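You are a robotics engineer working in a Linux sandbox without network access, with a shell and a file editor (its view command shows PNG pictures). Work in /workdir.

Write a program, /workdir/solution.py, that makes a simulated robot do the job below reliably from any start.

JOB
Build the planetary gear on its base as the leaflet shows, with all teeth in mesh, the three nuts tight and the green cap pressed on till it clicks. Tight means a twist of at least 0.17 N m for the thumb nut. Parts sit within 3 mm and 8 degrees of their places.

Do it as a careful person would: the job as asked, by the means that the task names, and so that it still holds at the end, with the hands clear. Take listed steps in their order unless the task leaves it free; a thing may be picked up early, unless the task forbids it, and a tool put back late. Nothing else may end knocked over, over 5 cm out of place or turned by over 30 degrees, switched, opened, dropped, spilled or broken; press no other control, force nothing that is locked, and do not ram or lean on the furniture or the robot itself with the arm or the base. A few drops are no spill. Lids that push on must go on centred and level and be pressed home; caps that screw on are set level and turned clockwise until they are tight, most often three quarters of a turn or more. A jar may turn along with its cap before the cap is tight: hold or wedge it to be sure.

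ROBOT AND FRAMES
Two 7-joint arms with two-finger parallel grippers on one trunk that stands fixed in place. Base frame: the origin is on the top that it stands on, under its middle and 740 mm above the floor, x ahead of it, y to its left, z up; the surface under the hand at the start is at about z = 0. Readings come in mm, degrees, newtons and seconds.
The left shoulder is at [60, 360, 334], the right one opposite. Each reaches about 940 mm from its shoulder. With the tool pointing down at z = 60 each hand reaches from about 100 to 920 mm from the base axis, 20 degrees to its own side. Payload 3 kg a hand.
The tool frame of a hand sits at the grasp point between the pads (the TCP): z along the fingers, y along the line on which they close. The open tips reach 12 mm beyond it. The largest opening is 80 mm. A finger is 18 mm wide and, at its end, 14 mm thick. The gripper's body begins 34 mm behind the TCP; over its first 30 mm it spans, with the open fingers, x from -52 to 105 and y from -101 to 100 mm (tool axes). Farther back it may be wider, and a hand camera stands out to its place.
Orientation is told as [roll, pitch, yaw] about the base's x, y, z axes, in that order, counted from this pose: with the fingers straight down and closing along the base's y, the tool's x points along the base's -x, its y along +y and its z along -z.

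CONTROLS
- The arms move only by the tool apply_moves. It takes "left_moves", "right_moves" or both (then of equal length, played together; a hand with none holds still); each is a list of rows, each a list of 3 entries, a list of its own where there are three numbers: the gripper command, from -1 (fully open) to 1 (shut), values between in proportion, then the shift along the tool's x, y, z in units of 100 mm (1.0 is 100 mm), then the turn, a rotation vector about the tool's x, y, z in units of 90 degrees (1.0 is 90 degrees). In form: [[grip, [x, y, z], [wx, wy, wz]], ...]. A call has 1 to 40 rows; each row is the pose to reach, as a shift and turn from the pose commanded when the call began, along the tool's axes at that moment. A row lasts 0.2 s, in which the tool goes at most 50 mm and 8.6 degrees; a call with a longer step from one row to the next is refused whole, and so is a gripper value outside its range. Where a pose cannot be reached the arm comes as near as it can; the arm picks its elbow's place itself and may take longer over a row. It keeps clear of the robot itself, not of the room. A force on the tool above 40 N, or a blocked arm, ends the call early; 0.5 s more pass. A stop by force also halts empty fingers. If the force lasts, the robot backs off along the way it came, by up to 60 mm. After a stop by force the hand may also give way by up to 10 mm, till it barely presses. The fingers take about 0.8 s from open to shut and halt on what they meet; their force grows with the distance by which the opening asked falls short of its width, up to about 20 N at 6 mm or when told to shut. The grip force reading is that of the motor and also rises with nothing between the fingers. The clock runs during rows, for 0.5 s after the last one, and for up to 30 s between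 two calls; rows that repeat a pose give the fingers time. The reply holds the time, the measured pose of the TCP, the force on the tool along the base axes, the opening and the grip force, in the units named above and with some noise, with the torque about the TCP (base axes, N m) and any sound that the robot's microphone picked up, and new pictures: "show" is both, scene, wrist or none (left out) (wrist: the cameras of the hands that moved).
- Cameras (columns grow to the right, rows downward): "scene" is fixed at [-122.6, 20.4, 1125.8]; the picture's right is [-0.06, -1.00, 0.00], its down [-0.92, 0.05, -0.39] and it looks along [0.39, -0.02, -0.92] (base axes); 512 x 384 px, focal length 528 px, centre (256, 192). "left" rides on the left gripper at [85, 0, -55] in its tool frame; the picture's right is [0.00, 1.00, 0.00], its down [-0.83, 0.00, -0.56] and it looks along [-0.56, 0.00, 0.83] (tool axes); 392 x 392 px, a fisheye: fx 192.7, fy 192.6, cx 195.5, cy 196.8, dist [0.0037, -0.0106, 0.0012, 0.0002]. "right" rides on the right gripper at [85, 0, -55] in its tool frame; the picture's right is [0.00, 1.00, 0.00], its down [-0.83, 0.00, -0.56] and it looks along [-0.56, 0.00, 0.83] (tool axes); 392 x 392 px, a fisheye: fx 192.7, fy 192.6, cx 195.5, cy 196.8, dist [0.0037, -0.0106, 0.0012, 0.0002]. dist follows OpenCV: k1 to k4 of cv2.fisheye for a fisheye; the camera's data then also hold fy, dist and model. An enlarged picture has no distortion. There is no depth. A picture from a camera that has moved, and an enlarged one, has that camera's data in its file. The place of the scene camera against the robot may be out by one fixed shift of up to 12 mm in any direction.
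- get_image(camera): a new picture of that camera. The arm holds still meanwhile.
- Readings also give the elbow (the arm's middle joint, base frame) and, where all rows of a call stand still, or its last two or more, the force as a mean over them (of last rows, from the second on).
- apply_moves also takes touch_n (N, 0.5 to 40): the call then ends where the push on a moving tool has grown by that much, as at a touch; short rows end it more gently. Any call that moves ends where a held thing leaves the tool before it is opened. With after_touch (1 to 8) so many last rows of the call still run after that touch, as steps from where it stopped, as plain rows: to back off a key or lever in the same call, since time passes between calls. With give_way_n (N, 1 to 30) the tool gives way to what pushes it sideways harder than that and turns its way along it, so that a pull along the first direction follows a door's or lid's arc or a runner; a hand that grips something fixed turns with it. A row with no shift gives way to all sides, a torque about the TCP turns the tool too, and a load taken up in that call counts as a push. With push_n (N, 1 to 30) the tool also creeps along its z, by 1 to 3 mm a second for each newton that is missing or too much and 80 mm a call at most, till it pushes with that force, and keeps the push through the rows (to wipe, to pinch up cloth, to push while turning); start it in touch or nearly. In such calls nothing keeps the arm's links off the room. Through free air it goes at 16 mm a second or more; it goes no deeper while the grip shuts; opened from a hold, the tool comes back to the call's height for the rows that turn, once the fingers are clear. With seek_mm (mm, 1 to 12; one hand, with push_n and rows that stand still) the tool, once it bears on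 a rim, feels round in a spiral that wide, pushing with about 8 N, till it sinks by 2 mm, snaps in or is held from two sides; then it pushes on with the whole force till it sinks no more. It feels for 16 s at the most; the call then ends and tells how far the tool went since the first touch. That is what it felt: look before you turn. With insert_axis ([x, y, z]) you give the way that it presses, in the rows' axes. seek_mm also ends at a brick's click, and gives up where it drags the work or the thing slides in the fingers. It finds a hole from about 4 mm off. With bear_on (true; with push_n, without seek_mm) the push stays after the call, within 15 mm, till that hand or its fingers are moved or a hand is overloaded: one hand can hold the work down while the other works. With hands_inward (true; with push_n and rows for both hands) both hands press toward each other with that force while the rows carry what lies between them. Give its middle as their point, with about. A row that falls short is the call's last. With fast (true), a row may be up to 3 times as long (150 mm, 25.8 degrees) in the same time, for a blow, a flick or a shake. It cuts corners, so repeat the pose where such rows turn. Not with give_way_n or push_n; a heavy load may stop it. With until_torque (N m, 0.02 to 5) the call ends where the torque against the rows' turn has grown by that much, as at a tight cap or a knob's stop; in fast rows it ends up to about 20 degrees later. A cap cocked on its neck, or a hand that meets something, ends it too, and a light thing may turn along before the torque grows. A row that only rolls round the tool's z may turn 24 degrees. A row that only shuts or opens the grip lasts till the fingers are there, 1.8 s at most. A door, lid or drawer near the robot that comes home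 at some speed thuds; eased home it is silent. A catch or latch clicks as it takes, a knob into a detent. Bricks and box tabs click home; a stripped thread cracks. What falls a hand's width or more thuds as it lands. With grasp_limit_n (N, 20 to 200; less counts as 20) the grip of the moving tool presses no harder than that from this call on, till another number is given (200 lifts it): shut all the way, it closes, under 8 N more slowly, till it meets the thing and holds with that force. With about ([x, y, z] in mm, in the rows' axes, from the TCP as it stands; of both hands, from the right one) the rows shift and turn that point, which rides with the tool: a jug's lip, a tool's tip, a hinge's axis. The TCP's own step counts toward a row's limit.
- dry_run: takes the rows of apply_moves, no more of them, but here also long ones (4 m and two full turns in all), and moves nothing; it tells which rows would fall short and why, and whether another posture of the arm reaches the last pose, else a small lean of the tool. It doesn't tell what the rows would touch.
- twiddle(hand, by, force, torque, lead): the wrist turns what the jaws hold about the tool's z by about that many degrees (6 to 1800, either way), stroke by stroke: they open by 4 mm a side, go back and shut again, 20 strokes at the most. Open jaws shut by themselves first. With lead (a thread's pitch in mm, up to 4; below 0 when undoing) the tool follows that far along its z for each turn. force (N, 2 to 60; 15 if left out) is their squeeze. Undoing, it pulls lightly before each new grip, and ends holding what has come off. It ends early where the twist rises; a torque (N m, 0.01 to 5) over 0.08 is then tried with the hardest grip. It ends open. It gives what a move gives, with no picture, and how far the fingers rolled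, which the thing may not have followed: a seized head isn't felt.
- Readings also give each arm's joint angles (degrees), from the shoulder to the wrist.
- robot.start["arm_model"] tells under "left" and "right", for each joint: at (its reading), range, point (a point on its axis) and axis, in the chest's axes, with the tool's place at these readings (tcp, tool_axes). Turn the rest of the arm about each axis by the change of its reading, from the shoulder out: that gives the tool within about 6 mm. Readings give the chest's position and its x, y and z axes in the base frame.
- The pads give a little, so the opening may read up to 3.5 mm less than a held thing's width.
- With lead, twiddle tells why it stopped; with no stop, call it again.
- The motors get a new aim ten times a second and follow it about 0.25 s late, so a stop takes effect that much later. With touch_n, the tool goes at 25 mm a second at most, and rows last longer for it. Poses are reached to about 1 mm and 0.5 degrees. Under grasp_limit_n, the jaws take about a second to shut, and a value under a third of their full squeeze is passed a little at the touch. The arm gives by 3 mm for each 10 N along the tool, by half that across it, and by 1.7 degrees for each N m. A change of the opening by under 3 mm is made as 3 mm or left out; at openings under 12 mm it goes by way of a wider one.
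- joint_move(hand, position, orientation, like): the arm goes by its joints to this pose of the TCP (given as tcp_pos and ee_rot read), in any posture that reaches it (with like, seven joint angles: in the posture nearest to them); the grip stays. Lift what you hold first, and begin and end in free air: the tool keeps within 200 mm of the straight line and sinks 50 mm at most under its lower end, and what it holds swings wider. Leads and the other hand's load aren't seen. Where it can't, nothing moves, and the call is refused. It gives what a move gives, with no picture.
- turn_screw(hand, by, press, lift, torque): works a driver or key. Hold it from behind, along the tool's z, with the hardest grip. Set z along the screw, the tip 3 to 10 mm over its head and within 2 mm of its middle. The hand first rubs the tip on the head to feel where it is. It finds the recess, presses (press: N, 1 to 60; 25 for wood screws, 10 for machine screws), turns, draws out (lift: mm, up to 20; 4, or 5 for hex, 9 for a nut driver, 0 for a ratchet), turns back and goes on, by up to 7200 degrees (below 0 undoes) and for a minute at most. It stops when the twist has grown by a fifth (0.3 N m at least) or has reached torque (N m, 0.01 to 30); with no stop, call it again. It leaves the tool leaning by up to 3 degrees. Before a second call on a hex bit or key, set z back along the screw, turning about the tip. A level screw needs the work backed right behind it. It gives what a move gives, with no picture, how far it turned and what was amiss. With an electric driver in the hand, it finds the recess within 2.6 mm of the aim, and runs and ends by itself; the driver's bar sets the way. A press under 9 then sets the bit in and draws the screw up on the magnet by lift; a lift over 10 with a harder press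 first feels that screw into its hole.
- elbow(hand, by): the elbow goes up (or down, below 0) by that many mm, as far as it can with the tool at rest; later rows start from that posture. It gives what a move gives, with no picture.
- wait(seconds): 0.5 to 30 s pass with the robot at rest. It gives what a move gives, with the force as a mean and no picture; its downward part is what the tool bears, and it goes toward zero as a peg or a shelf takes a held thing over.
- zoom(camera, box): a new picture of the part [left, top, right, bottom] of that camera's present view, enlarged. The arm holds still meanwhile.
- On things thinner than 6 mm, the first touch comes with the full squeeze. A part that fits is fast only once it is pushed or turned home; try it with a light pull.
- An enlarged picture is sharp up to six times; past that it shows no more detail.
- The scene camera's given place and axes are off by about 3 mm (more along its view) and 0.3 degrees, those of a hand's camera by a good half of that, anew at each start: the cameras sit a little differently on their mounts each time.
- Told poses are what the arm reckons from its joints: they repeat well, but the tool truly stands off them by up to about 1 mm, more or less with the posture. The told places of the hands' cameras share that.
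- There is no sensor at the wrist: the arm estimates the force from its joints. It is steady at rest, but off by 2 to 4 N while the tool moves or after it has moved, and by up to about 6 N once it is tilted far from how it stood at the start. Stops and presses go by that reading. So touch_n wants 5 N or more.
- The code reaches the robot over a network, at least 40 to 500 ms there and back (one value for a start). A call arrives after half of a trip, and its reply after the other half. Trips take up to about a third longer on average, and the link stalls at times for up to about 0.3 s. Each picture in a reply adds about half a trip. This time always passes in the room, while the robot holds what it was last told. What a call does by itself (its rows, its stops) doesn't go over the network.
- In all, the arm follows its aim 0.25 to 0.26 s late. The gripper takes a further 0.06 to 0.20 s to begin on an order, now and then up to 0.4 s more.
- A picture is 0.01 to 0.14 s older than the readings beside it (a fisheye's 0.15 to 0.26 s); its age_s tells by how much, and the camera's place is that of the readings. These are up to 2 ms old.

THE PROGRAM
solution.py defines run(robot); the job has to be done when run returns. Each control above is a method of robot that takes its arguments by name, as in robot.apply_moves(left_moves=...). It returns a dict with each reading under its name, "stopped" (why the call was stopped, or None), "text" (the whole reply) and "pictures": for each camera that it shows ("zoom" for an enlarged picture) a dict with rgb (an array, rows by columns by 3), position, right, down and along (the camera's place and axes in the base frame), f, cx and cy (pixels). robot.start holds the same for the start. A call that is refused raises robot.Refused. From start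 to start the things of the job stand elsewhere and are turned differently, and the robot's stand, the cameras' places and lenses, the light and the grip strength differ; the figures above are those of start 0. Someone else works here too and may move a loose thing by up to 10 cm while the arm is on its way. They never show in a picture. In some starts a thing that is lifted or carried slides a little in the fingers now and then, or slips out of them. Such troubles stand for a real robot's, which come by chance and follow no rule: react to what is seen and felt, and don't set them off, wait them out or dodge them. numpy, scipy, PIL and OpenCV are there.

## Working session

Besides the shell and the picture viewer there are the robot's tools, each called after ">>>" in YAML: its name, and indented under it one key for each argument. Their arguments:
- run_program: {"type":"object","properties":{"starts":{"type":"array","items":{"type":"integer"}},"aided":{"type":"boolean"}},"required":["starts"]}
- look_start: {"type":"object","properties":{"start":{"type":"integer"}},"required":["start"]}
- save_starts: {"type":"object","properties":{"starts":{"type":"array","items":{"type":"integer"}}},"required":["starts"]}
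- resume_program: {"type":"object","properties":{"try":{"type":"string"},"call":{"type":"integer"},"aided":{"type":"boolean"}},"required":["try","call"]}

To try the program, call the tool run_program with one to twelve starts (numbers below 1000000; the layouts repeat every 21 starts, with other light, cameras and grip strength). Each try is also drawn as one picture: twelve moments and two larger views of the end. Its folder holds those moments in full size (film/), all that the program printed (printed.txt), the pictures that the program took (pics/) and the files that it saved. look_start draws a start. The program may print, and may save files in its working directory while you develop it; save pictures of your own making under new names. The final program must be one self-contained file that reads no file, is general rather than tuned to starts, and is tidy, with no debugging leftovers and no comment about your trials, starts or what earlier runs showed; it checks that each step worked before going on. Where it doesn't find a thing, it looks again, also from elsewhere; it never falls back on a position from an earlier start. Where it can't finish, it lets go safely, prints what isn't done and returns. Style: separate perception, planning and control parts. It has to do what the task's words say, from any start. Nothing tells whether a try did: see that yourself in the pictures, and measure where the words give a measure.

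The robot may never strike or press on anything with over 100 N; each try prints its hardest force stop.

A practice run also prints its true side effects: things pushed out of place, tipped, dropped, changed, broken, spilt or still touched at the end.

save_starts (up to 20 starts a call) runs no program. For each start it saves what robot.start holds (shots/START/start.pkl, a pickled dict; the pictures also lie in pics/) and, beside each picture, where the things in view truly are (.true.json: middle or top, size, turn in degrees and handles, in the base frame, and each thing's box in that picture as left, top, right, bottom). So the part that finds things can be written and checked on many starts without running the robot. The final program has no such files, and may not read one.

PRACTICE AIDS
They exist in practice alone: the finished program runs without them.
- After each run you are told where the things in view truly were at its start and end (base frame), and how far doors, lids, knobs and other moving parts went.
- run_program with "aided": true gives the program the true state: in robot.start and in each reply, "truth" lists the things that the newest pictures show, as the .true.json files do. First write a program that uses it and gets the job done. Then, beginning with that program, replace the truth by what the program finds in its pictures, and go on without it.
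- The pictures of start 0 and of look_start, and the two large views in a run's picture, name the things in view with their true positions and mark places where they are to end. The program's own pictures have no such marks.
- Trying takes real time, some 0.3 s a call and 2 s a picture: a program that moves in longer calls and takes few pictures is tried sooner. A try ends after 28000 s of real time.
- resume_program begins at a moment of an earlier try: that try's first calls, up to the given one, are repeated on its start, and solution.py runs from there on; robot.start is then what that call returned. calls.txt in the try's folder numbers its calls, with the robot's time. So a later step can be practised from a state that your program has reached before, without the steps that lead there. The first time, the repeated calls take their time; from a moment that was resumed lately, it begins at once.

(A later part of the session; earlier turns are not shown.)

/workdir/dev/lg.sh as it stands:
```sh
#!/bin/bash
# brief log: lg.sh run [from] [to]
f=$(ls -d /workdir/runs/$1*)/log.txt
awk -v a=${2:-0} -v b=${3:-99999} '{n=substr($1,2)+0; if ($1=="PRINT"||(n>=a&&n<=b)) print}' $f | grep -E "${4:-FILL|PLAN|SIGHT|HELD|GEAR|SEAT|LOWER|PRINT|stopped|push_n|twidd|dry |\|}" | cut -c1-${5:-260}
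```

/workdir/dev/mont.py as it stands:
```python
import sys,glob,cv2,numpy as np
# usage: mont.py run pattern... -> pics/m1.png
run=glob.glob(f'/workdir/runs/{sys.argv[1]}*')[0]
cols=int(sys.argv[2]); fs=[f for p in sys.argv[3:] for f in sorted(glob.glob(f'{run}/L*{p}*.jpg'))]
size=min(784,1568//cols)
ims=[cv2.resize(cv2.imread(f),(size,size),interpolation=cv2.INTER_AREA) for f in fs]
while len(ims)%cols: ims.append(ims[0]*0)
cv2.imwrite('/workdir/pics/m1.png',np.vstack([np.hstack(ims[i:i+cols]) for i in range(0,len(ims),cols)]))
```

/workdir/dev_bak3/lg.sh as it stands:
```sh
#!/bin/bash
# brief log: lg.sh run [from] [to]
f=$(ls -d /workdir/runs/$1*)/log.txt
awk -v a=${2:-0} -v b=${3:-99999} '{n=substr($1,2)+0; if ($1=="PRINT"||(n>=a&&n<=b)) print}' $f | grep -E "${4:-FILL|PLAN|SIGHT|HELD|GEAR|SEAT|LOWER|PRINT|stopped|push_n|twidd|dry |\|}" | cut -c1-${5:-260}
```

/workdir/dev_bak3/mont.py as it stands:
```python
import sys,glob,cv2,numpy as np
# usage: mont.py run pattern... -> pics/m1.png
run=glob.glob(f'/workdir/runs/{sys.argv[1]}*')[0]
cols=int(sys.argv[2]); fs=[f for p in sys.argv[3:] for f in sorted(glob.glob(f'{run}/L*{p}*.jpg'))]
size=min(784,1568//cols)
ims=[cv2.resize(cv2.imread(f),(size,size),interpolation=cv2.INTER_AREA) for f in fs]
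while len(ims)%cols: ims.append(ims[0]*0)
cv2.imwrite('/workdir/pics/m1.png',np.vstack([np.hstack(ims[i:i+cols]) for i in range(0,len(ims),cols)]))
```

View /workdir/pics/m1.png

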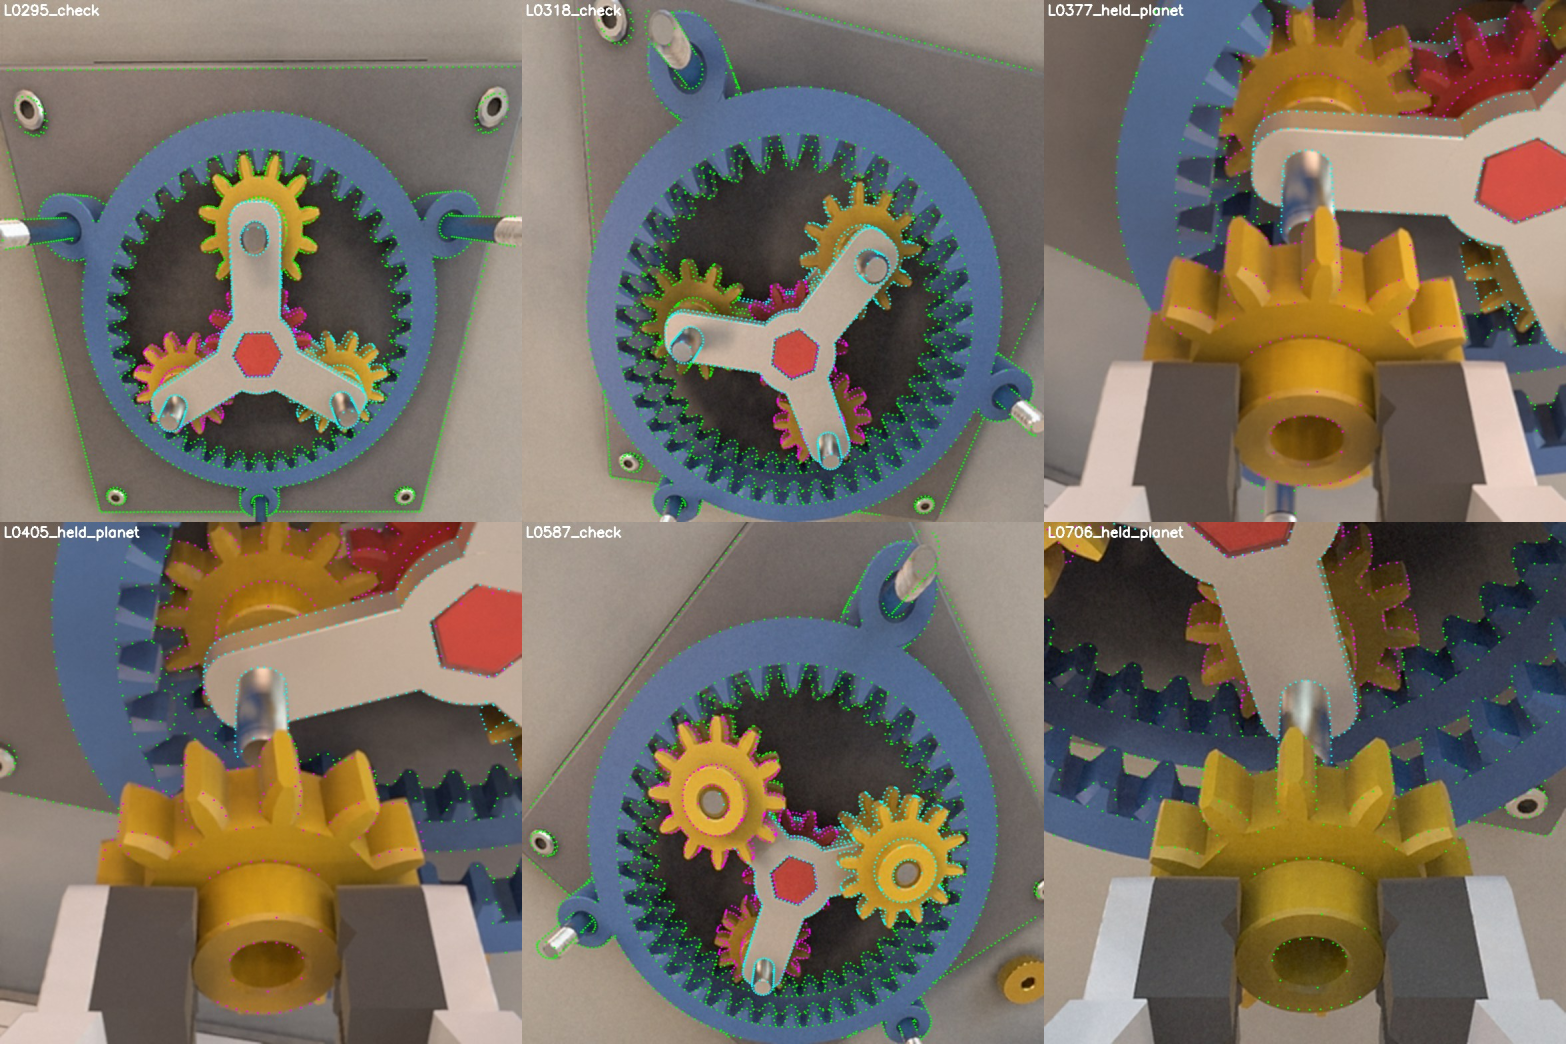

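```bash
cd /workdir; python3 dev/mont.py 018 2 0706 0784 0551 0478; dev/lg.sh 018 280 900 "GEAR" 200 | grep -v PRINT; cat dev/p3_find.py | sed -n '/^def locate_gear/,/^def /p'; sed -n '/^def locate_held/,/^def /p' dev/p3_find.py
```

```text
[287 442] GEAR cpu 0.2 base 0.72 [295.11 -10.06   2.72] yaw 0.13 tilt 0.16 moved [-0.04 -0.8   0.47]
[295 452] GEAR cpu 0.3 base 0.79 [295.01  -9.8    2.44] yaw 0.11 tilt 0.14 moved [-0.14 -0.55  0.19]
[309 468] GEAR cpu 0.3 base 0.50 [295.08  -9.72   2.43] yaw 0.01 tilt 0.08 moved [-0.02  0.08  0.18]
[318 480] GEAR cpu 0.4 base 0.52 [295.47  -9.4    2.34] yaw 0.07 tilt 0.06 moved [0.36 0.39 0.09]
[377 582] GEAR cpu 0.2 base 0.94 [294.27 -10.17   2.58] yaw -0.23 tilt 0.15 moved [-1.19 -0.81  0.33]
[384 591] GEAR cpu 0.3 base 0.93 [294.05 -10.55   1.74] yaw -0.18 tilt 0.13 moved [-1.42 -1.19 -0.51]
[391 599] GEAR cpu 0.2 base 1.00 [293.85 -10.44   2.35] yaw 0.02 tilt 0.09 moved [-1.61 -1.08  0.1 ]
[398 606] GEAR cpu 0.3 base 0.95 [293.8  -10.14   2.26] yaw 0.09 tilt 0.10 moved [-1.67 -0.78  0.01]
[405 614] GEAR cpu 0.2 base 0.91 [293.69 -10.07   2.6 ] yaw 0.07 tilt 0.04 moved [-1.77 -0.71  0.35]
[412 621] GEAR cpu 0.2 base 0.96 [293.9  -10.09   2.59] yaw 0.14 tilt 0.08 moved [-1.57 -0.74  0.34]
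[438 670] GEAR cpu 0.3 base 0.78 [294.31 -10.29   2.33] yaw 0.15 tilt 0.13 moved [-1.15 -0.93  0.08]
[445 678] GEAR cpu 0.3 base 0.83 [294.79 -10.25   1.93] yaw 0.21 tilt 0.21 moved [-0.68 -0.89 -0.32]
[452 686] GEAR cpu 0.2 base 1.00 [294.35 -10.4    1.91] yaw 0.03 tilt 0.11 moved [-1.12 -1.04 -0.34]
[478 730] GEAR cpu 0.3 base 0.94 [294.23 -10.26   2.54] yaw -0.34 tilt 0.13 moved [-1.23 -0.9   0.29]
[485 738] GEAR cpu 0.3 base 1.00 [294.23 -10.27   3.34] yaw -0.37 tilt 0.01 moved [-1.23 -0.91  1.09]
[511 784] GEAR cpu 0.3 base 0.71 [294.71 -10.19   2.64] yaw 0.04 tilt 0.07 moved [-0.75 -0.83  0.39]
[520 795] GEAR cpu 0.4 base 0.61 [294.57  -9.97   2.35] yaw 0.10 tilt 0.26 moved [-0.89 -0.61  0.1 ]
[551 842] GEAR cpu 0.4 base 0.91 [294.68  -9.29   2.22] yaw 0.34 tilt 0.18 moved [ 0.03  0.84 -0.03]
[558 849] GEAR cpu 0.3 base 0.92 [294.96  -8.3    2.24] yaw 0.85 tilt 0.16 moved [ 0.31  1.83 -0.01]
[565 857] GEAR cpu 0.3 base 0.57 [295.07  -9.02   3.02] yaw 0.62 tilt 0.04 moved [0.41 1.11 0.77]
[571 863] GEAR cpu 0.3 base 0.71 [294.55  -9.53   2.34] yaw 0.44 tilt 0.07 moved [-0.1   0.6   0.09]
[578 871] GEAR cpu 0.3 base 0.71 [294.36  -9.     2.43] yaw 0.61 tilt 0.05 moved [-0.29  1.13  0.18]
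[587 882] GEAR cpu 0.5 base 0.48 [294.08  -9.02   2.43] yaw 0.16 tilt 0.12 moved [-0.58  1.11  0.18]
[678 1046] GEAR cpu 0.3 base 0.82 [294.54  -9.95   2.47] yaw 0.39 tilt 0.06 moved [ 0.49 -1.02  0.22]
[685 1054] GEAR cpu 0.3 base 0.87 [294.17  -9.94   2.4 ] yaw 0.51 tilt 0.21 moved [ 0.12 -1.    0.15]
[692 1061] GEAR cpu 0.3 base 0.87 [293.83  -9.56   2.35] yaw 0.56 tilt 0.21 moved [-0.21 -0.62  0.1 ]
[699 1069] GEAR cpu 0.3 base 0.87 [294.32  -9.58   2.58] yaw 0.50 tilt 0.13 moved [ 0.27 -0.64  0.33]
[706 1077] GEAR cpu 0.3 base 0.95 [293.8   -9.64   1.91] yaw 0.71 tilt 0.13 moved [-0.24 -0.71 -0.34]
[713 1084] GEAR cpu 0.2 base 1.00 [293.65  -8.74   2.1 ] yaw 0.28 tilt 0.15 moved [-0.39  0.2  -0.15]
[744 1137] GEAR cpu 0.3 base 1.00 [294.61  -9.18   2.14] yaw 0.14 tilt 0.13 moved [ 0.57 -0.25 -0.11]
[751 1144] GEAR cpu 0.3 base 0.85 [293.93  -9.1    2.55] yaw 0.16 tilt 0.10 moved [-0.12 -0.17  0.3 ]
[758 1152] GEAR cpu 0.3 base 0.92 [294.36  -8.52   2.37] yaw 0.19 tilt 0.07 moved [0.32 0.42 0.12]
[784 1198] GEAR cpu 0.3 base 0.94 [293.29  -8.89   2.06] yaw 0.25 tilt 0.04 moved [-0.75  0.05 -0.19]
[791 1207] GEAR cpu 0.3 base 0.87 [294.02  -8.94   2.3 ] yaw 0.88 tilt 0.03 moved [-0.03 -0.01  0.05]
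def locate_gear(view, base, built, others, doubt=2.5):
    """Fits the base with what is built on it; doubt (mm) tells how far off it may be. Returns the supports."""
    bodies = [base] + list(built)
    search(view, bodies, others, level_grid(doubt, 0.7), turns_about(UPRIGHT, 2.0 * (doubt > 4), 1.0), 0.4)
    whole = Freedom(bodies, [1.5, 1.5, 0.2, 0.06, 0.06, 0.6], base.pose.raised(40))
    each = [Freedom([part], play_of(part.kind), part.pose) for part in built]
    return refine([view], [whole] + each, others)


def play_of(kind):
def locate_held(view, part, tool):
    """Fits the part in the fingers. Returns its support, and whether it has slid or swung in them."""
    expected = part.pose
    twist = {"planet": 9, "sun": 3, "carrier": 4, "ring": 3, "bridge": 2}.get(part.kind, 0)
    twists = turns_about(UPRIGHT, twist, max(twist / 3, 0.1))
    sag = 1.0 if part.shape.radius > 40 else 0.15
    along, across, down = tool.R.T

    search(view, [part], [], grid(0.5, 1.5 * down, 0.5 * across), twists, 0.3)
    firm = refine([view], [Freedom([part], [0.4, 0.3, 0.7, sag, sag, twist], tool)])[part]
    still, part.pose = part.pose, expected
    swings = [swing @ turn for swing in turns_about(across, 18, 3) for turn in twists[::3]]
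    search(view, [part], [], grid(1.0, 10 * along, 8 * down, 1.0 * across), swings, 0.6)
    free = refine([view], [Freedom([part], [3.0, 0.5, 3.0, 1.5, 3.0, twist], tool)])[part]

    far = part.pose.apart(expected)[0] > 3.0 or part.pose.tilt - still.tilt > 2.5
    if free > firm + (0.04 if far else 0.12):
        return free, True
    part.pose = still
    return firm, False


# =============================================================================
# Perception: parts that have fallen
# =============================================================================

STEEPEST = {"bush": 90, "carrier": 50, "ring": 40, "bridge": 40}    # others may lie on their heads


class Ground:
    """The height of the upright bodies around a place; thin pins and posts are left out."""

    CELL = 1.5

    def __init__(self, bodies, centre, reach):
        span = np.arange(-reach, reach, self.CELL)
        places = np.stack([*np.meshgrid(span + centre[0], span + centre[1]), np.zeros((len(span),) * 2)], -1)
        heights = np.zeros(places.shape[:2], np.float32)
        for body in bodies:
            for prism in body.shape.prisms if body.pose.tilt < 1.0 else ():
                covered = prism.covers(body.pose.inverse().apply(places)[..., :2])
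                heights[covered] = np.maximum(heights[covered], body.pose.p[2] + prism.z1)
        self.corner, self.heights = places[0, 0, :2], cv2.erode(heights, np.ones((5, 5), np.uint8))

    def rest(self, points, places):
        """For each place, the shift that takes the points there and lets them lie on the ground."""
        under = sample(self.heights, (places[:, None, :2] + points[:, :2] - self.corner) / self.CELL)
        return np.c_[places[:, :2], (under - points[:, 2]).max(1)]

    def gap(self, body):
        return -self.rest(body.pose.apply(body.shape.rims[0]), np.zeros((1, 3)))[0, 2]


def attitudes(kind, step):
```

View /workdir/pics/m1.png

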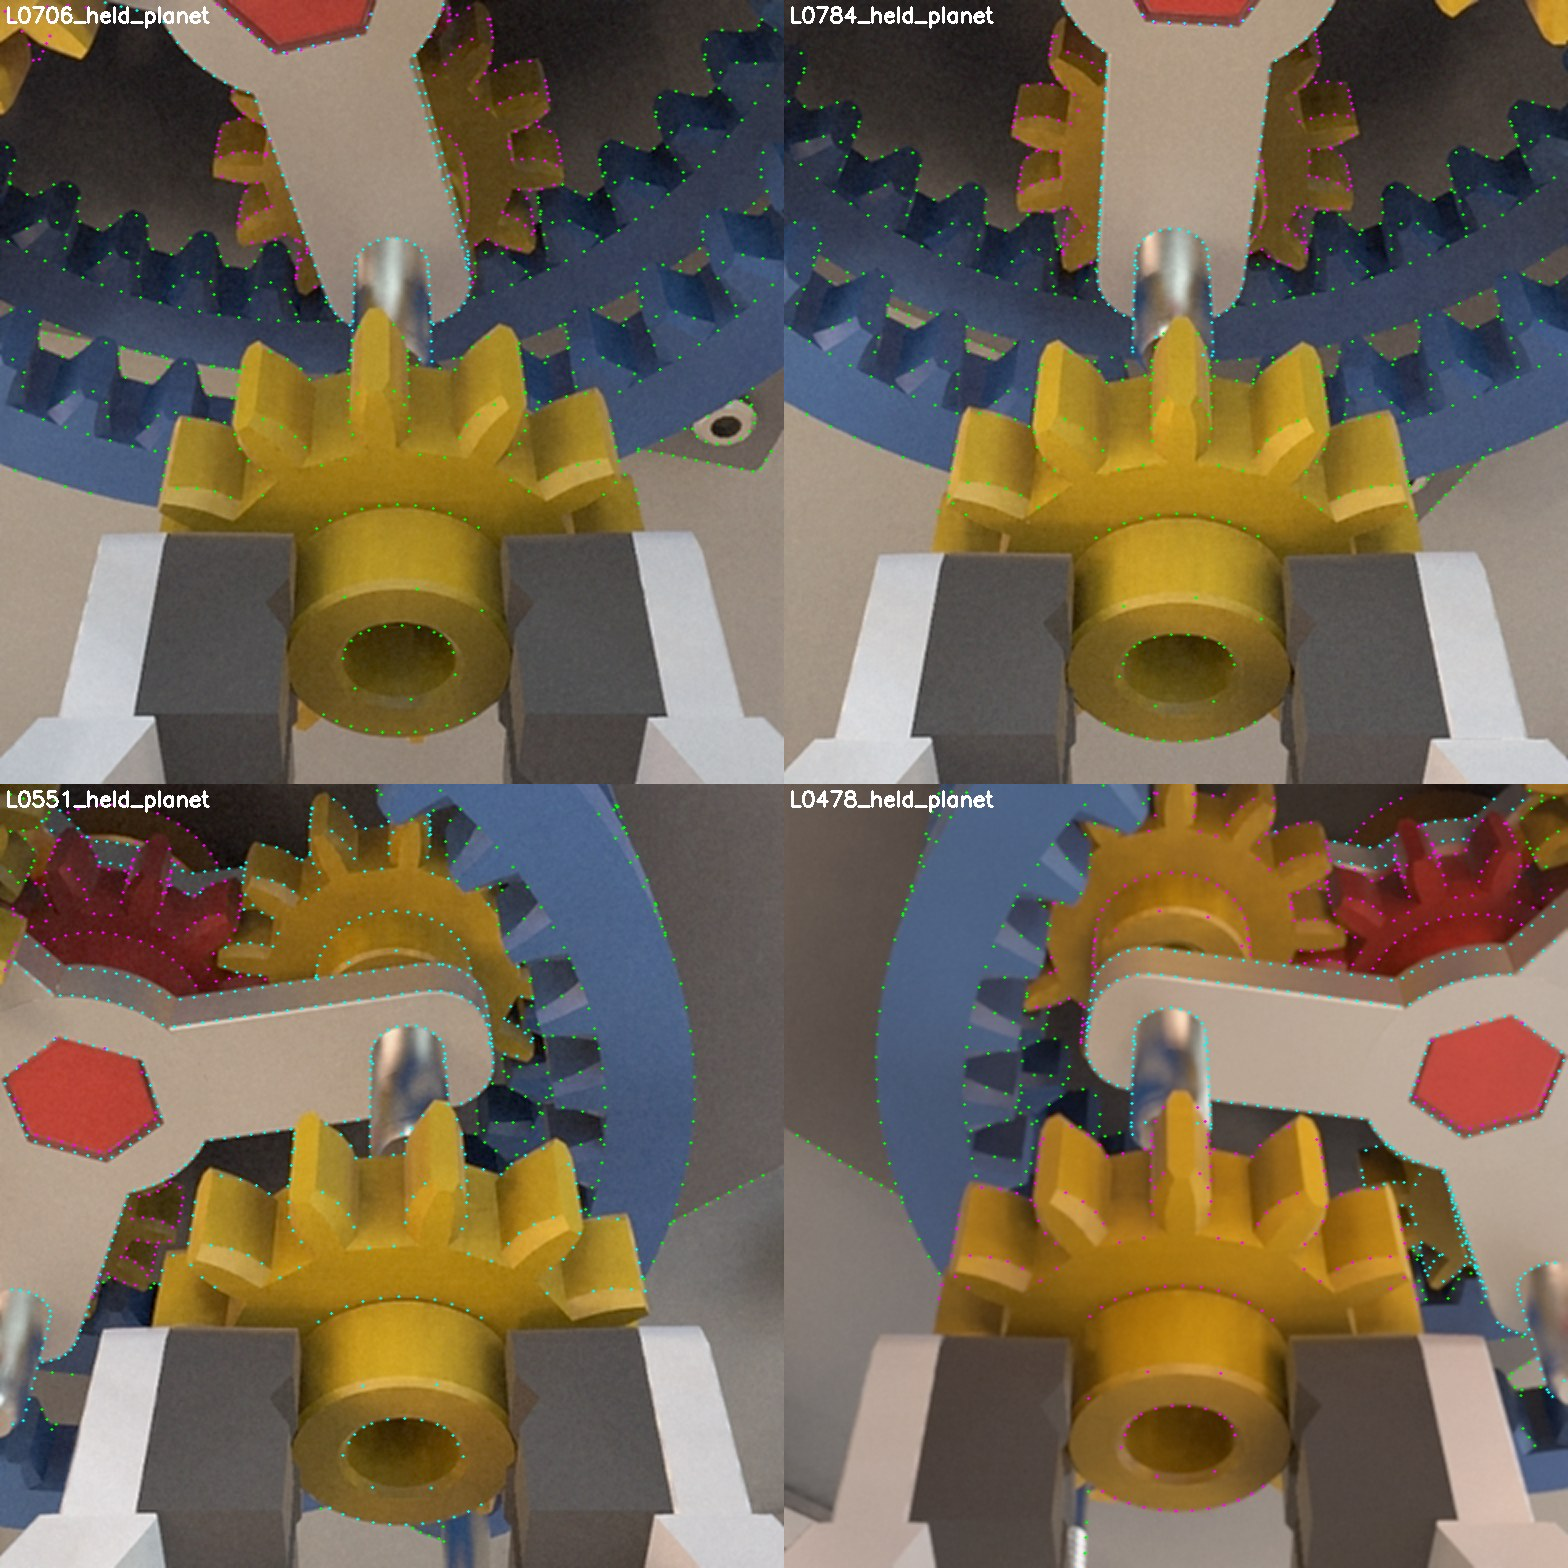

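```bash
cd /workdir/dev; cat env.py; cat ed.py; sed -n '/^def play_of/,/^def /p' p3_find.py; cat p2_view.py | sed -n '/^class Freedom/,$p'
```

```text
import os,pickle,glob,time,sys
for f in sorted(glob.glob('/workdir/dev/p[0-9]*.py')): exec(compile(open(f).read(),f,'exec'))
from PIL import Image
def sheet(ims,cols,name='m1'):
    h=max(i.shape[0] for i in ims); w=max(i.shape[1] for i in ims)
    rows=-(-len(ims)//cols); S=np.zeros((rows*h,cols*w,3),np.uint8)
    for k,i in enumerate(ims): S[k//cols*h:k//cols*h+i.shape[0],k%cols*w:k%cols*w+i.shape[1]]=i if i.ndim==3 else i[...,None]
    Image.fromarray(S).save(f'/workdir/pics/{name}.png')
def campose(p):
    M=np.array([p['right'],p['down'],p['along']]).T; u,_,v=np.linalg.svd(M); return Pose(u@v,p['position'])
def overlay(v,items,k=2,gamma=.7):
    im=cv2.resize((255*(v.rgb/255.)**gamma).astype(np.uint8),None,fx=k,fy=k,interpolation=cv2.INTER_CUBIC)
    for px,col in items:
        for x,y in px: cv2.circle(im,(int(((x+.5)*k-.5)*8),int(((y+.5)*k-.5)*8)),6,col,-1,cv2.LINE_AA,3)
    return im
def draw(v,bodies,others=(),k=1,cols=((0,255,0),(255,0,255),(0,255,255))):
    return overlay(v,[(v.project(b.pose.apply(visible_edges(v,b,list(bodies)+list(others))[0])),cols[i%len(cols)]) for i,b in enumerate(bodies)],k)
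np.set_printoptions(precision=2,suppress=True,linewidth=150)
SH={'left':np.array([60,360,334.]),'right':np.array([60,-360,334.])}
def load_state(path):
    d=pickle.load(open(path,'rb')); T=Table(SH.values()); steps=leaflet_steps()
    T.base=Part('base',Pose(*d['base'])); T.leaflet=Body(LEAFLET,Pose(*d['leaflet'])); T.loose=[Part(k,Pose(*p)) for k,p in d['loose']]
    names={s.name:s for st in steps for s in st}
    T.built={names[n]:Part(names[n].kind,Pose(*p)) for n,p in d['built'].items()}
    return T,Planner(T,{k:Reach(v) for k,v in SH.items()}),names,steps
def sub(f,a,b):
    s=open('/workdir/dev/'+f).read(); assert s.count(a)==1,(f,a,s.count(a)); open('/workdir/dev/'+f,'w').write(s.replace(a,b))
def play_of(kind):
    """How far a part in the gear may have shifted and turned since it was last seen."""
    turn = {"ring": 0.2, "bridge": 0.2, "carrier": 1.0, "planet": 2.0, "sun": 2.0}.get(kind, 0.0)
    return [0.3, 0.3, 0.1, 0.1, 0.1, turn]


def height_of_nut(view, nut, bridge):
class Freedom:
    """A small motion that some bodies may have made together, away from where they are expected.
    spread: standard deviations of the shifts along and the turns about the frame's axes."""

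    def __init__(self, bodies, spread, frame):
        self.bodies, self.frame = bodies, frame
        self.spread = np.maximum(np.array(spread, float), 1e-3)
        self.amount = np.zeros(6)

    def slopes(self, points):
        """Motion of the points for each unit of the six amounts."""
        axes = self.frame.R.T[:, None]
        return np.concatenate([np.broadcast_to(axes, (3, len(points), 3)),
                               np.cross(axes, points - self.frame.p) * np.pi / 180])

    def advance(self, step):
        self.amount += step
        motion = self.frame @ Pose(rotation(step[3:]), step[:3]) @ self.frame.inverse()
        for body in self.bodies:
            body.pose = motion @ body.pose
        self.frame = self.frame.shifted(self.frame.R @ step[:3])


def refine(views, freedoms, others=(), reaches=(1.6, 1.2, 0.9, 0.7, 0.5, 0.5, 0.5)):
    """Fits the bodies of the freedoms to the pictures' edges, looking within reaches (mm) of them.
    Returns, for each body, the share of its visible edges that the pictures bear out."""
    bodies = list({id(body): body for freedom in freedoms for body in freedom.bodies}.values())
    prior = np.concatenate([freedom.spread ** -2 for freedom in freedoms])
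    for stage, reach in enumerate(reaches):
        if stage % 3 == 0:
            edges = [(view, body, *visible_edges(view, body, bodies + list(others))) for view in views for body in bodies]
        matrix = np.diag(prior)
        pull = -prior * np.concatenate([freedom.amount for freedom in freedoms])
        borne_out = {body: [] for body in bodies}
        for view, body, points, tangents in edges:
            if len(points) < 8:
                continue
            points = body.pose.apply(points)
            pixels, normals = view.trace(points, tangents @ body.pose.R.T)
            scale = view.scale(points.mean(0))
            window = max(reach * scale, 1.0 + reach)
            offsets, strength = edge_offsets(view, pixels, normals, window)
            noise = max(0.3, 0.1 * scale) * math.sqrt(max(1.0, len(points) / 80))
            weights = (np.clip(strength / view.faint - 0.5, 0, 3) / 3
                       / (1 + (offsets / (0.6 * window)) ** 2) ** 2 / noise ** 2)
            gain = np.stack([((view.project(points + 0.1 * step) - pixels) * normals).sum(1) * 10
                             for step in np.eye(3)], 1)
            slopes = np.concatenate([(freedom.slopes(points) * gain).sum(-1) * (body in freedom.bodies)
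                                     for freedom in freedoms])
            matrix += slopes * weights @ slopes.T
            pull += slopes @ (weights * offsets)
            borne_out[body] += list((strength > view.faint) & (np.abs(offsets) < max(0.9, 0.4 * scale)))
        for freedom, step in zip(freedoms, np.linalg.solve(matrix, pull).reshape(-1, 6)):
            freedom.advance(step)
    return {body: float(np.mean(shown or [0.0])) for body, shown in borne_out.items()}
```

```bash
cd /workdir/dev; cat mock.py; cat x_drops.py
```

```text
# offline run of the job's control flow with truth in place of the cameras
exec(open('/workdir/dev/env.py').read())
import argparse,traceback
ap=argparse.ArgumentParser(); ap.add_argument('layouts',type=int,nargs='+'); ap.add_argument('--slip',type=float,default=0); ap.add_argument('--seed',type=int,default=0); ap.add_argument('--tumble',type=float,default=.3); ap.add_argument('-v',action='store_true'); A=ap.parse_args()
LAY=pickle.load(open('/workdir/dev/layouts.pkl','rb'))
START=pickle.load(open('/workdir/shots/0/start.pkl','rb'))
def say(*a):
    if A.v: print('   ',*a,flush=True)
class Robot:
    class Refused(Exception): pass
    def __init__(s,lay,rng):
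        s.start=START; s.rng=rng; s.tool={k:tool_pose(START,k) for k in SH}; s.open={k:80. for k in SH}; s.held=None; s.t=0; s.calls=0; s.worst=(99,'')
        s.base=Part('base',Pose(*lay['base'])); s.leaflet=Body(LEAFLET,Pose(*lay['leaflet'])); s.parts=[Part(k,Pose(*p)) for k,p in lay['loose']]; s.job=None; s.slip_in=None
    def reply(s,stopped=None,**more):
        r=dict(stopped=stopped,text='',time=s.t,**more)
        for k in SH:
            r[k+'_tcp_pos']=s.tool[k].p.tolist(); r[k+'_ee_rot']=Rotation.from_matrix(s.tool[k].R@DOWN).as_euler('xyz',degrees=True).tolist(); r[k+'_opening']=s.open[k]; r[k+'_joint angles']=[0,0,20,0,0,0,s.roll if hasattr(s,'roll') else 0]
        return r
    def land(s,part,tumble):
        others=[s.base]+[p for p in s.parts if p is not part]; m=part.middle
        if tumble:
            tilt={'bush':[0,90],'carrier':[15,25],'ring':[10],'bridge':[12],'planet':[20,141,180],'sun':[25,127],'nut':[90,180],'wheel':[90,180],'cap':[90,180]}[part.kind]
            R=rotation(polar(s.rng.choice(tilt),s.rng.uniform(0,360)))@about_z(part.pose.yaw)
        else:
            t=part.pose.tilt; rests={'planet':[(100,0),(181,141)],'sun':[(75,0),(181,127)],'nut':[(65,0),(125,90),(181,180)],'wheel':[(30,0),(110,53),(181,180)],'cap':[(35,0),(115,90),(181,180)],'bush':[(70,0),(110,90),(181,0)]}.get(part.kind,[(181,0)])
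            new=next(v for lim,v in rests if t<lim)
            R=rotation(polar(new,bearing(part.pose.R[:,2])+90))@about_z(part.pose.yaw)
        part.pose=Pose(R,m-R@(part.shape.height/2*UPRIGHT)); g=Ground(others,m,130); part.pose=part.pose.raised(-g.gap(part))
        if part.pose.tilt<1: part.pose=Pose.upright(part.pose.p,part.pose.yaw)
        say('landed',part.kind,part.middle.round(),'tilt',round(part.pose.tilt))
    def apply_moves(s,**kw):
        side='left' if 'left_moves' in kw else 'right'; rows=kw[side+'_moves']; s.calls+=1; s.t+=1+.2*len(rows)
        assert 1<=len(rows)<=40; start=last=s.job.arms[side].aim
        for n,(g,p,w) in enumerate(rows):
            assert -1<=g<=1,g
            pose=start@Pose(rotation(np.array(w)*90),np.array(p)*100); d,a=last.apart(pose)
            roll=d<1 and abs((last.R.T@pose.R)[2,2]-1)<1e-6
            assert d<=50 and a<=(24 if roll else 8.6),(d,a)
            last=s.tool[side]=pose
            if s.held and s.held[0]==side:
                part=s.held[1]; part.pose=pose@s.held[2]
                if g<1:
                    slot=getattr(s,'slot',None)
                    if not(slot and part.kind=='nut'):
                        if not slot: s.land(part,False)
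                        else: part.pose=Pose.upright([*part.pose.p[:2],s.job.table.goal(slot).p[2]],part.pose.yaw)
                    else: part.pose=s.job.table.goal(slot)
                    s.held=None
                elif s.slip_in is not None and d>10:
                    s.slip_in-=1
                    if s.slip_in<0:
                        s.slip_in=s.held=None; s.open[side]=0; say('SLIP',part.kind,part.middle.round()); s.land(part,s.rng.random()<A.tumble); return s.reply('the held thing left the tool')
            if g<1: s.open[side]=40*(1-g)
            elif not s.held and s.open[side]>0:
                plan=s.plan; true=min([p for p in s.parts if p.kind==plan.part.kind],key=lambda p:norm(p.middle-plan.part.middle))
                if s.job.held and s.job.held[1].kind=='nut' or norm(true.middle-plan.part.middle)<4 and pose.apart(plan.grasp)[0]<3:
                    if s.job.held: true=min([p for p in s.parts if p.kind=='nut'],key=lambda p:norm(p.middle-pose.p))
                    elif s.rng.random()<A.slip: s.slip_in=s.rng.integers(1,12)
                    else: s.slip_in=None
                    s.held=(side,true,pose.inverse()@true.pose); s.open[side]=plan.grip.width-1
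                else: s.open[side]=0
            if d>8:
                pts=surface_of([s.base,s.leaflet]+[p for p in s.parts if not(s.held and p is s.held[1]) and norm(p.pose.p-pose.p)<300]+s.job.table.columns)
                c=clearance(pose,hand_boxes(s.open[side]),pts)
                if c<1: say('CLOSE',round(c,1),s.what,side,pose.p.round(),'tilt',round(Pose(pose.R@DOWN,pose.p).tilt),'row',n,len(rows),'from',start.p.round(),[f.name for f in traceback.extract_stack()[-9:-2]],min([(clearance(pose,hand_boxes(s.open[side]),b.surface),getattr(b,'kind','?'),b.pose.p.round().tolist()) for b in [s.base,s.leaflet]+s.parts if not(s.held and b is s.held[1])]))
                if c<s.worst[0]: s.worst=(round(c,1),s.what,pose.p.round())
            if 'touch_n' in kw and s.held and s.held[1].kind=='nut' and getattr(s,'slot',None) and s.held[1].pose.p[2]<86: return s.reply('touch')
        return s.reply('torque' if 'until_torque' in kw else None,heard='click' if 'push_n' in kw else '')
    def dry_run(s,**kw): return dict(text='')
    def joint_move(s,**kw): return s.reply()
def cam_init(self,robot,side):
    self.robot,self.side,self.sample=robot,side,START['pictures'][side]; self.mount=tool_pose(START,side).inverse()@camera_pose(self.sample)
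Camera.__init__=cam_init
def cam_look(self,tool,opening,points=None):
    if points is not None: self.box_around(tool,points)
    R.t+=.6; return self.view(tool,opening)
Camera.look=cam_look
Overhead=lambda view,blockers:view
find_base=lambda o:Part('base',R.base.pose)
find_leaflet=lambda o:R.leaflet
def find_parts(o,base,known,wanted,strictness=1):
    out=[]
    for k in SEARCH_ORDER:
        c=[p for p in R.parts if p.kind==k and p.pose.p[2]<45 and not(norm((p.pose.p-base.pose.p)[:2])<80) and not any(getattr(b,'kind','')==k and norm(b.middle-p.middle)<8 for b in known)]
        out+=[Part(k,Pose.upright(p.middle*[1,1,0],p.pose.yaw)) for p in c[:wanted[k]]]
    return out
def twin(part,others=()): return min([p for p in R.parts if p.kind==part.kind],key=lambda p:norm((p.middle-part.middle)[:2])+999*any(getattr(b,'kind','')==p.kind and norm(b.middle-p.middle)<8 for b in others))
def locate_loose(view,part,others):
    t=twin(part)
    if norm(t.middle-part.middle)>12 or not t.upright: return .3
    part.pose=t.pose; return .9
def locate_fallen(views,part,others,span):
    t=twin(part,others); say('hunt',part.kind,span,len(views),[v.pose.p.round() for v in views])
    if norm((t.middle-part.middle)[:2])>span: return .2
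    part.pose=t.pose; return .8
def locate_held(view,part,tool): part.pose=R.held[1].pose; return .9,False
def locate_gear(view,base,built,others,doubt=2.5): return {b:.9 for b in [base,*built]}
height_of_nut=lambda *a:0.
Arm.roll_room=lambda self:np.array([-140.,140.])
def wrap_(name,g):
    f=getattr(Job,name); setattr(Job,name,lambda *a,**k:g(f,*a,**k))
def _init(f,self,robot): R.job=self; R.what='start'; f(self,robot)
wrap_('__init__',_init)
def _grasp(f,self,arm,plan):
    R.plan=plan; R.slot=None; R.what=plan.slot.name if plan.slot else 'relay '+plan.part.kind; R.log.append(R.what if not plan.slot else '')
    say(R.what,plan.side,f'cost {plan.cost:.1f} lean {plan.grip.lean} part tilt {plan.part.pose.tilt:.0f} -> {plan.goal.tilt:.0f}',plan.grasp.p.round(),plan.release.p.round()); f(self,arm,plan)
wrap_('grasp',_grasp)
def _insert(f,self,plan):
    R.slot=plan.slot
    try: return f(self,plan)
    except Trouble: R.slot=None; raise
wrap_('insert',_insert)
for s in A.layouts:
    R=Robot(LAY[s],np.random.default_rng(A.seed*100+s)); R.log=[]; t0=time.time(); print('== layout',s,flush=True)
    try: run(R)
    except Exception: traceback.print_exc()
    print(f'   sim {R.t:.0f}s calls {R.calls} cpu {time.time()-t0:.0f} worst',R.worst,[l for l in R.log if l],flush=True)

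# practice: lets parts fall on purpose, so that the recovery is exercised
_D = {}
@_wrap(Job, '__init__')
def _(f, self, robot):
    f(self, robot)
    seed = int(abs(robot.start['left_tcp_pos'][0] * 10 + robot.start['right_tcp_pos'][1] * 1000 + robot.start['pictures']['left']['position'][1] * 77))
    _D['rng'] = np.random.default_rng(seed); _D['rate'] = 0.0 if _D['rng'].random() < 0.25 else 0.22; _D['robot'] = robot
    _log('DROP RATE', _D['rate'])
@_wrap(Job, 'grasp')
def _(f, self, arm, plan):
    stray = plan.part.astray
    f(self, arm, plan)
    _D['drop'] = not stray and _D['rng'].random() < _D['rate'] * (1.6 if plan.part.kind in ('nut', 'cap', 'wheel', 'sun') else 0.7 if plan.part.kind == 'planet' else 1)
@_wrap(Job, 'go')
def _(f, self, arm, goal):
    if not (self.held and _D.pop('drop', False)): return f(self, arm, goal)
    _, part, grip, in_tool = self.held; part.pose = arm.aim @ in_tool; origin = part.pose.p
    boxes = np.vstack([hand_boxes(arm.opening), load_box(part, arm.aim)])
    poses, start = [], arm.aim
    for leg in arm.reach.route(arm.aim, goal, boxes, surface_of(self.table.things(but=part)), True):
        poses += paced([start] + leg, 44.0, 7.8); start = leg[-1]
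    k = int(_D['rng'].integers(2, max(3, len(poses) - 3))); poses = (poses + [start] * 3)[:min(k + 3, 40)]
    while arm.aim.apart(poses[-1])[1] > 160: poses = poses[:-1]
    k = min(k, len(poses) - 2)
    rows = arm.rows(poses)
    for row in rows[arm.side + '_moves'][k:]: row[0] = 1 - grip.opening(15) / 40
    arm.grip = 1 - grip.opening(15) / 40
    arm.read(_D['robot'].apply_moves(**rows)); arm.aim = arm.tool; self.parked.discard(arm.side)
    arm.travel([[arm.aim.raised(40)]]); arm.lately = poses[k]
    _log('DROP', part.kind, 'from', origin, 'released at', (poses[k] @ in_tool).p, 'speed', np.round((poses[k + 1].p - poses[k].p) * 5))
    raise Trouble('dropped for practice')
```

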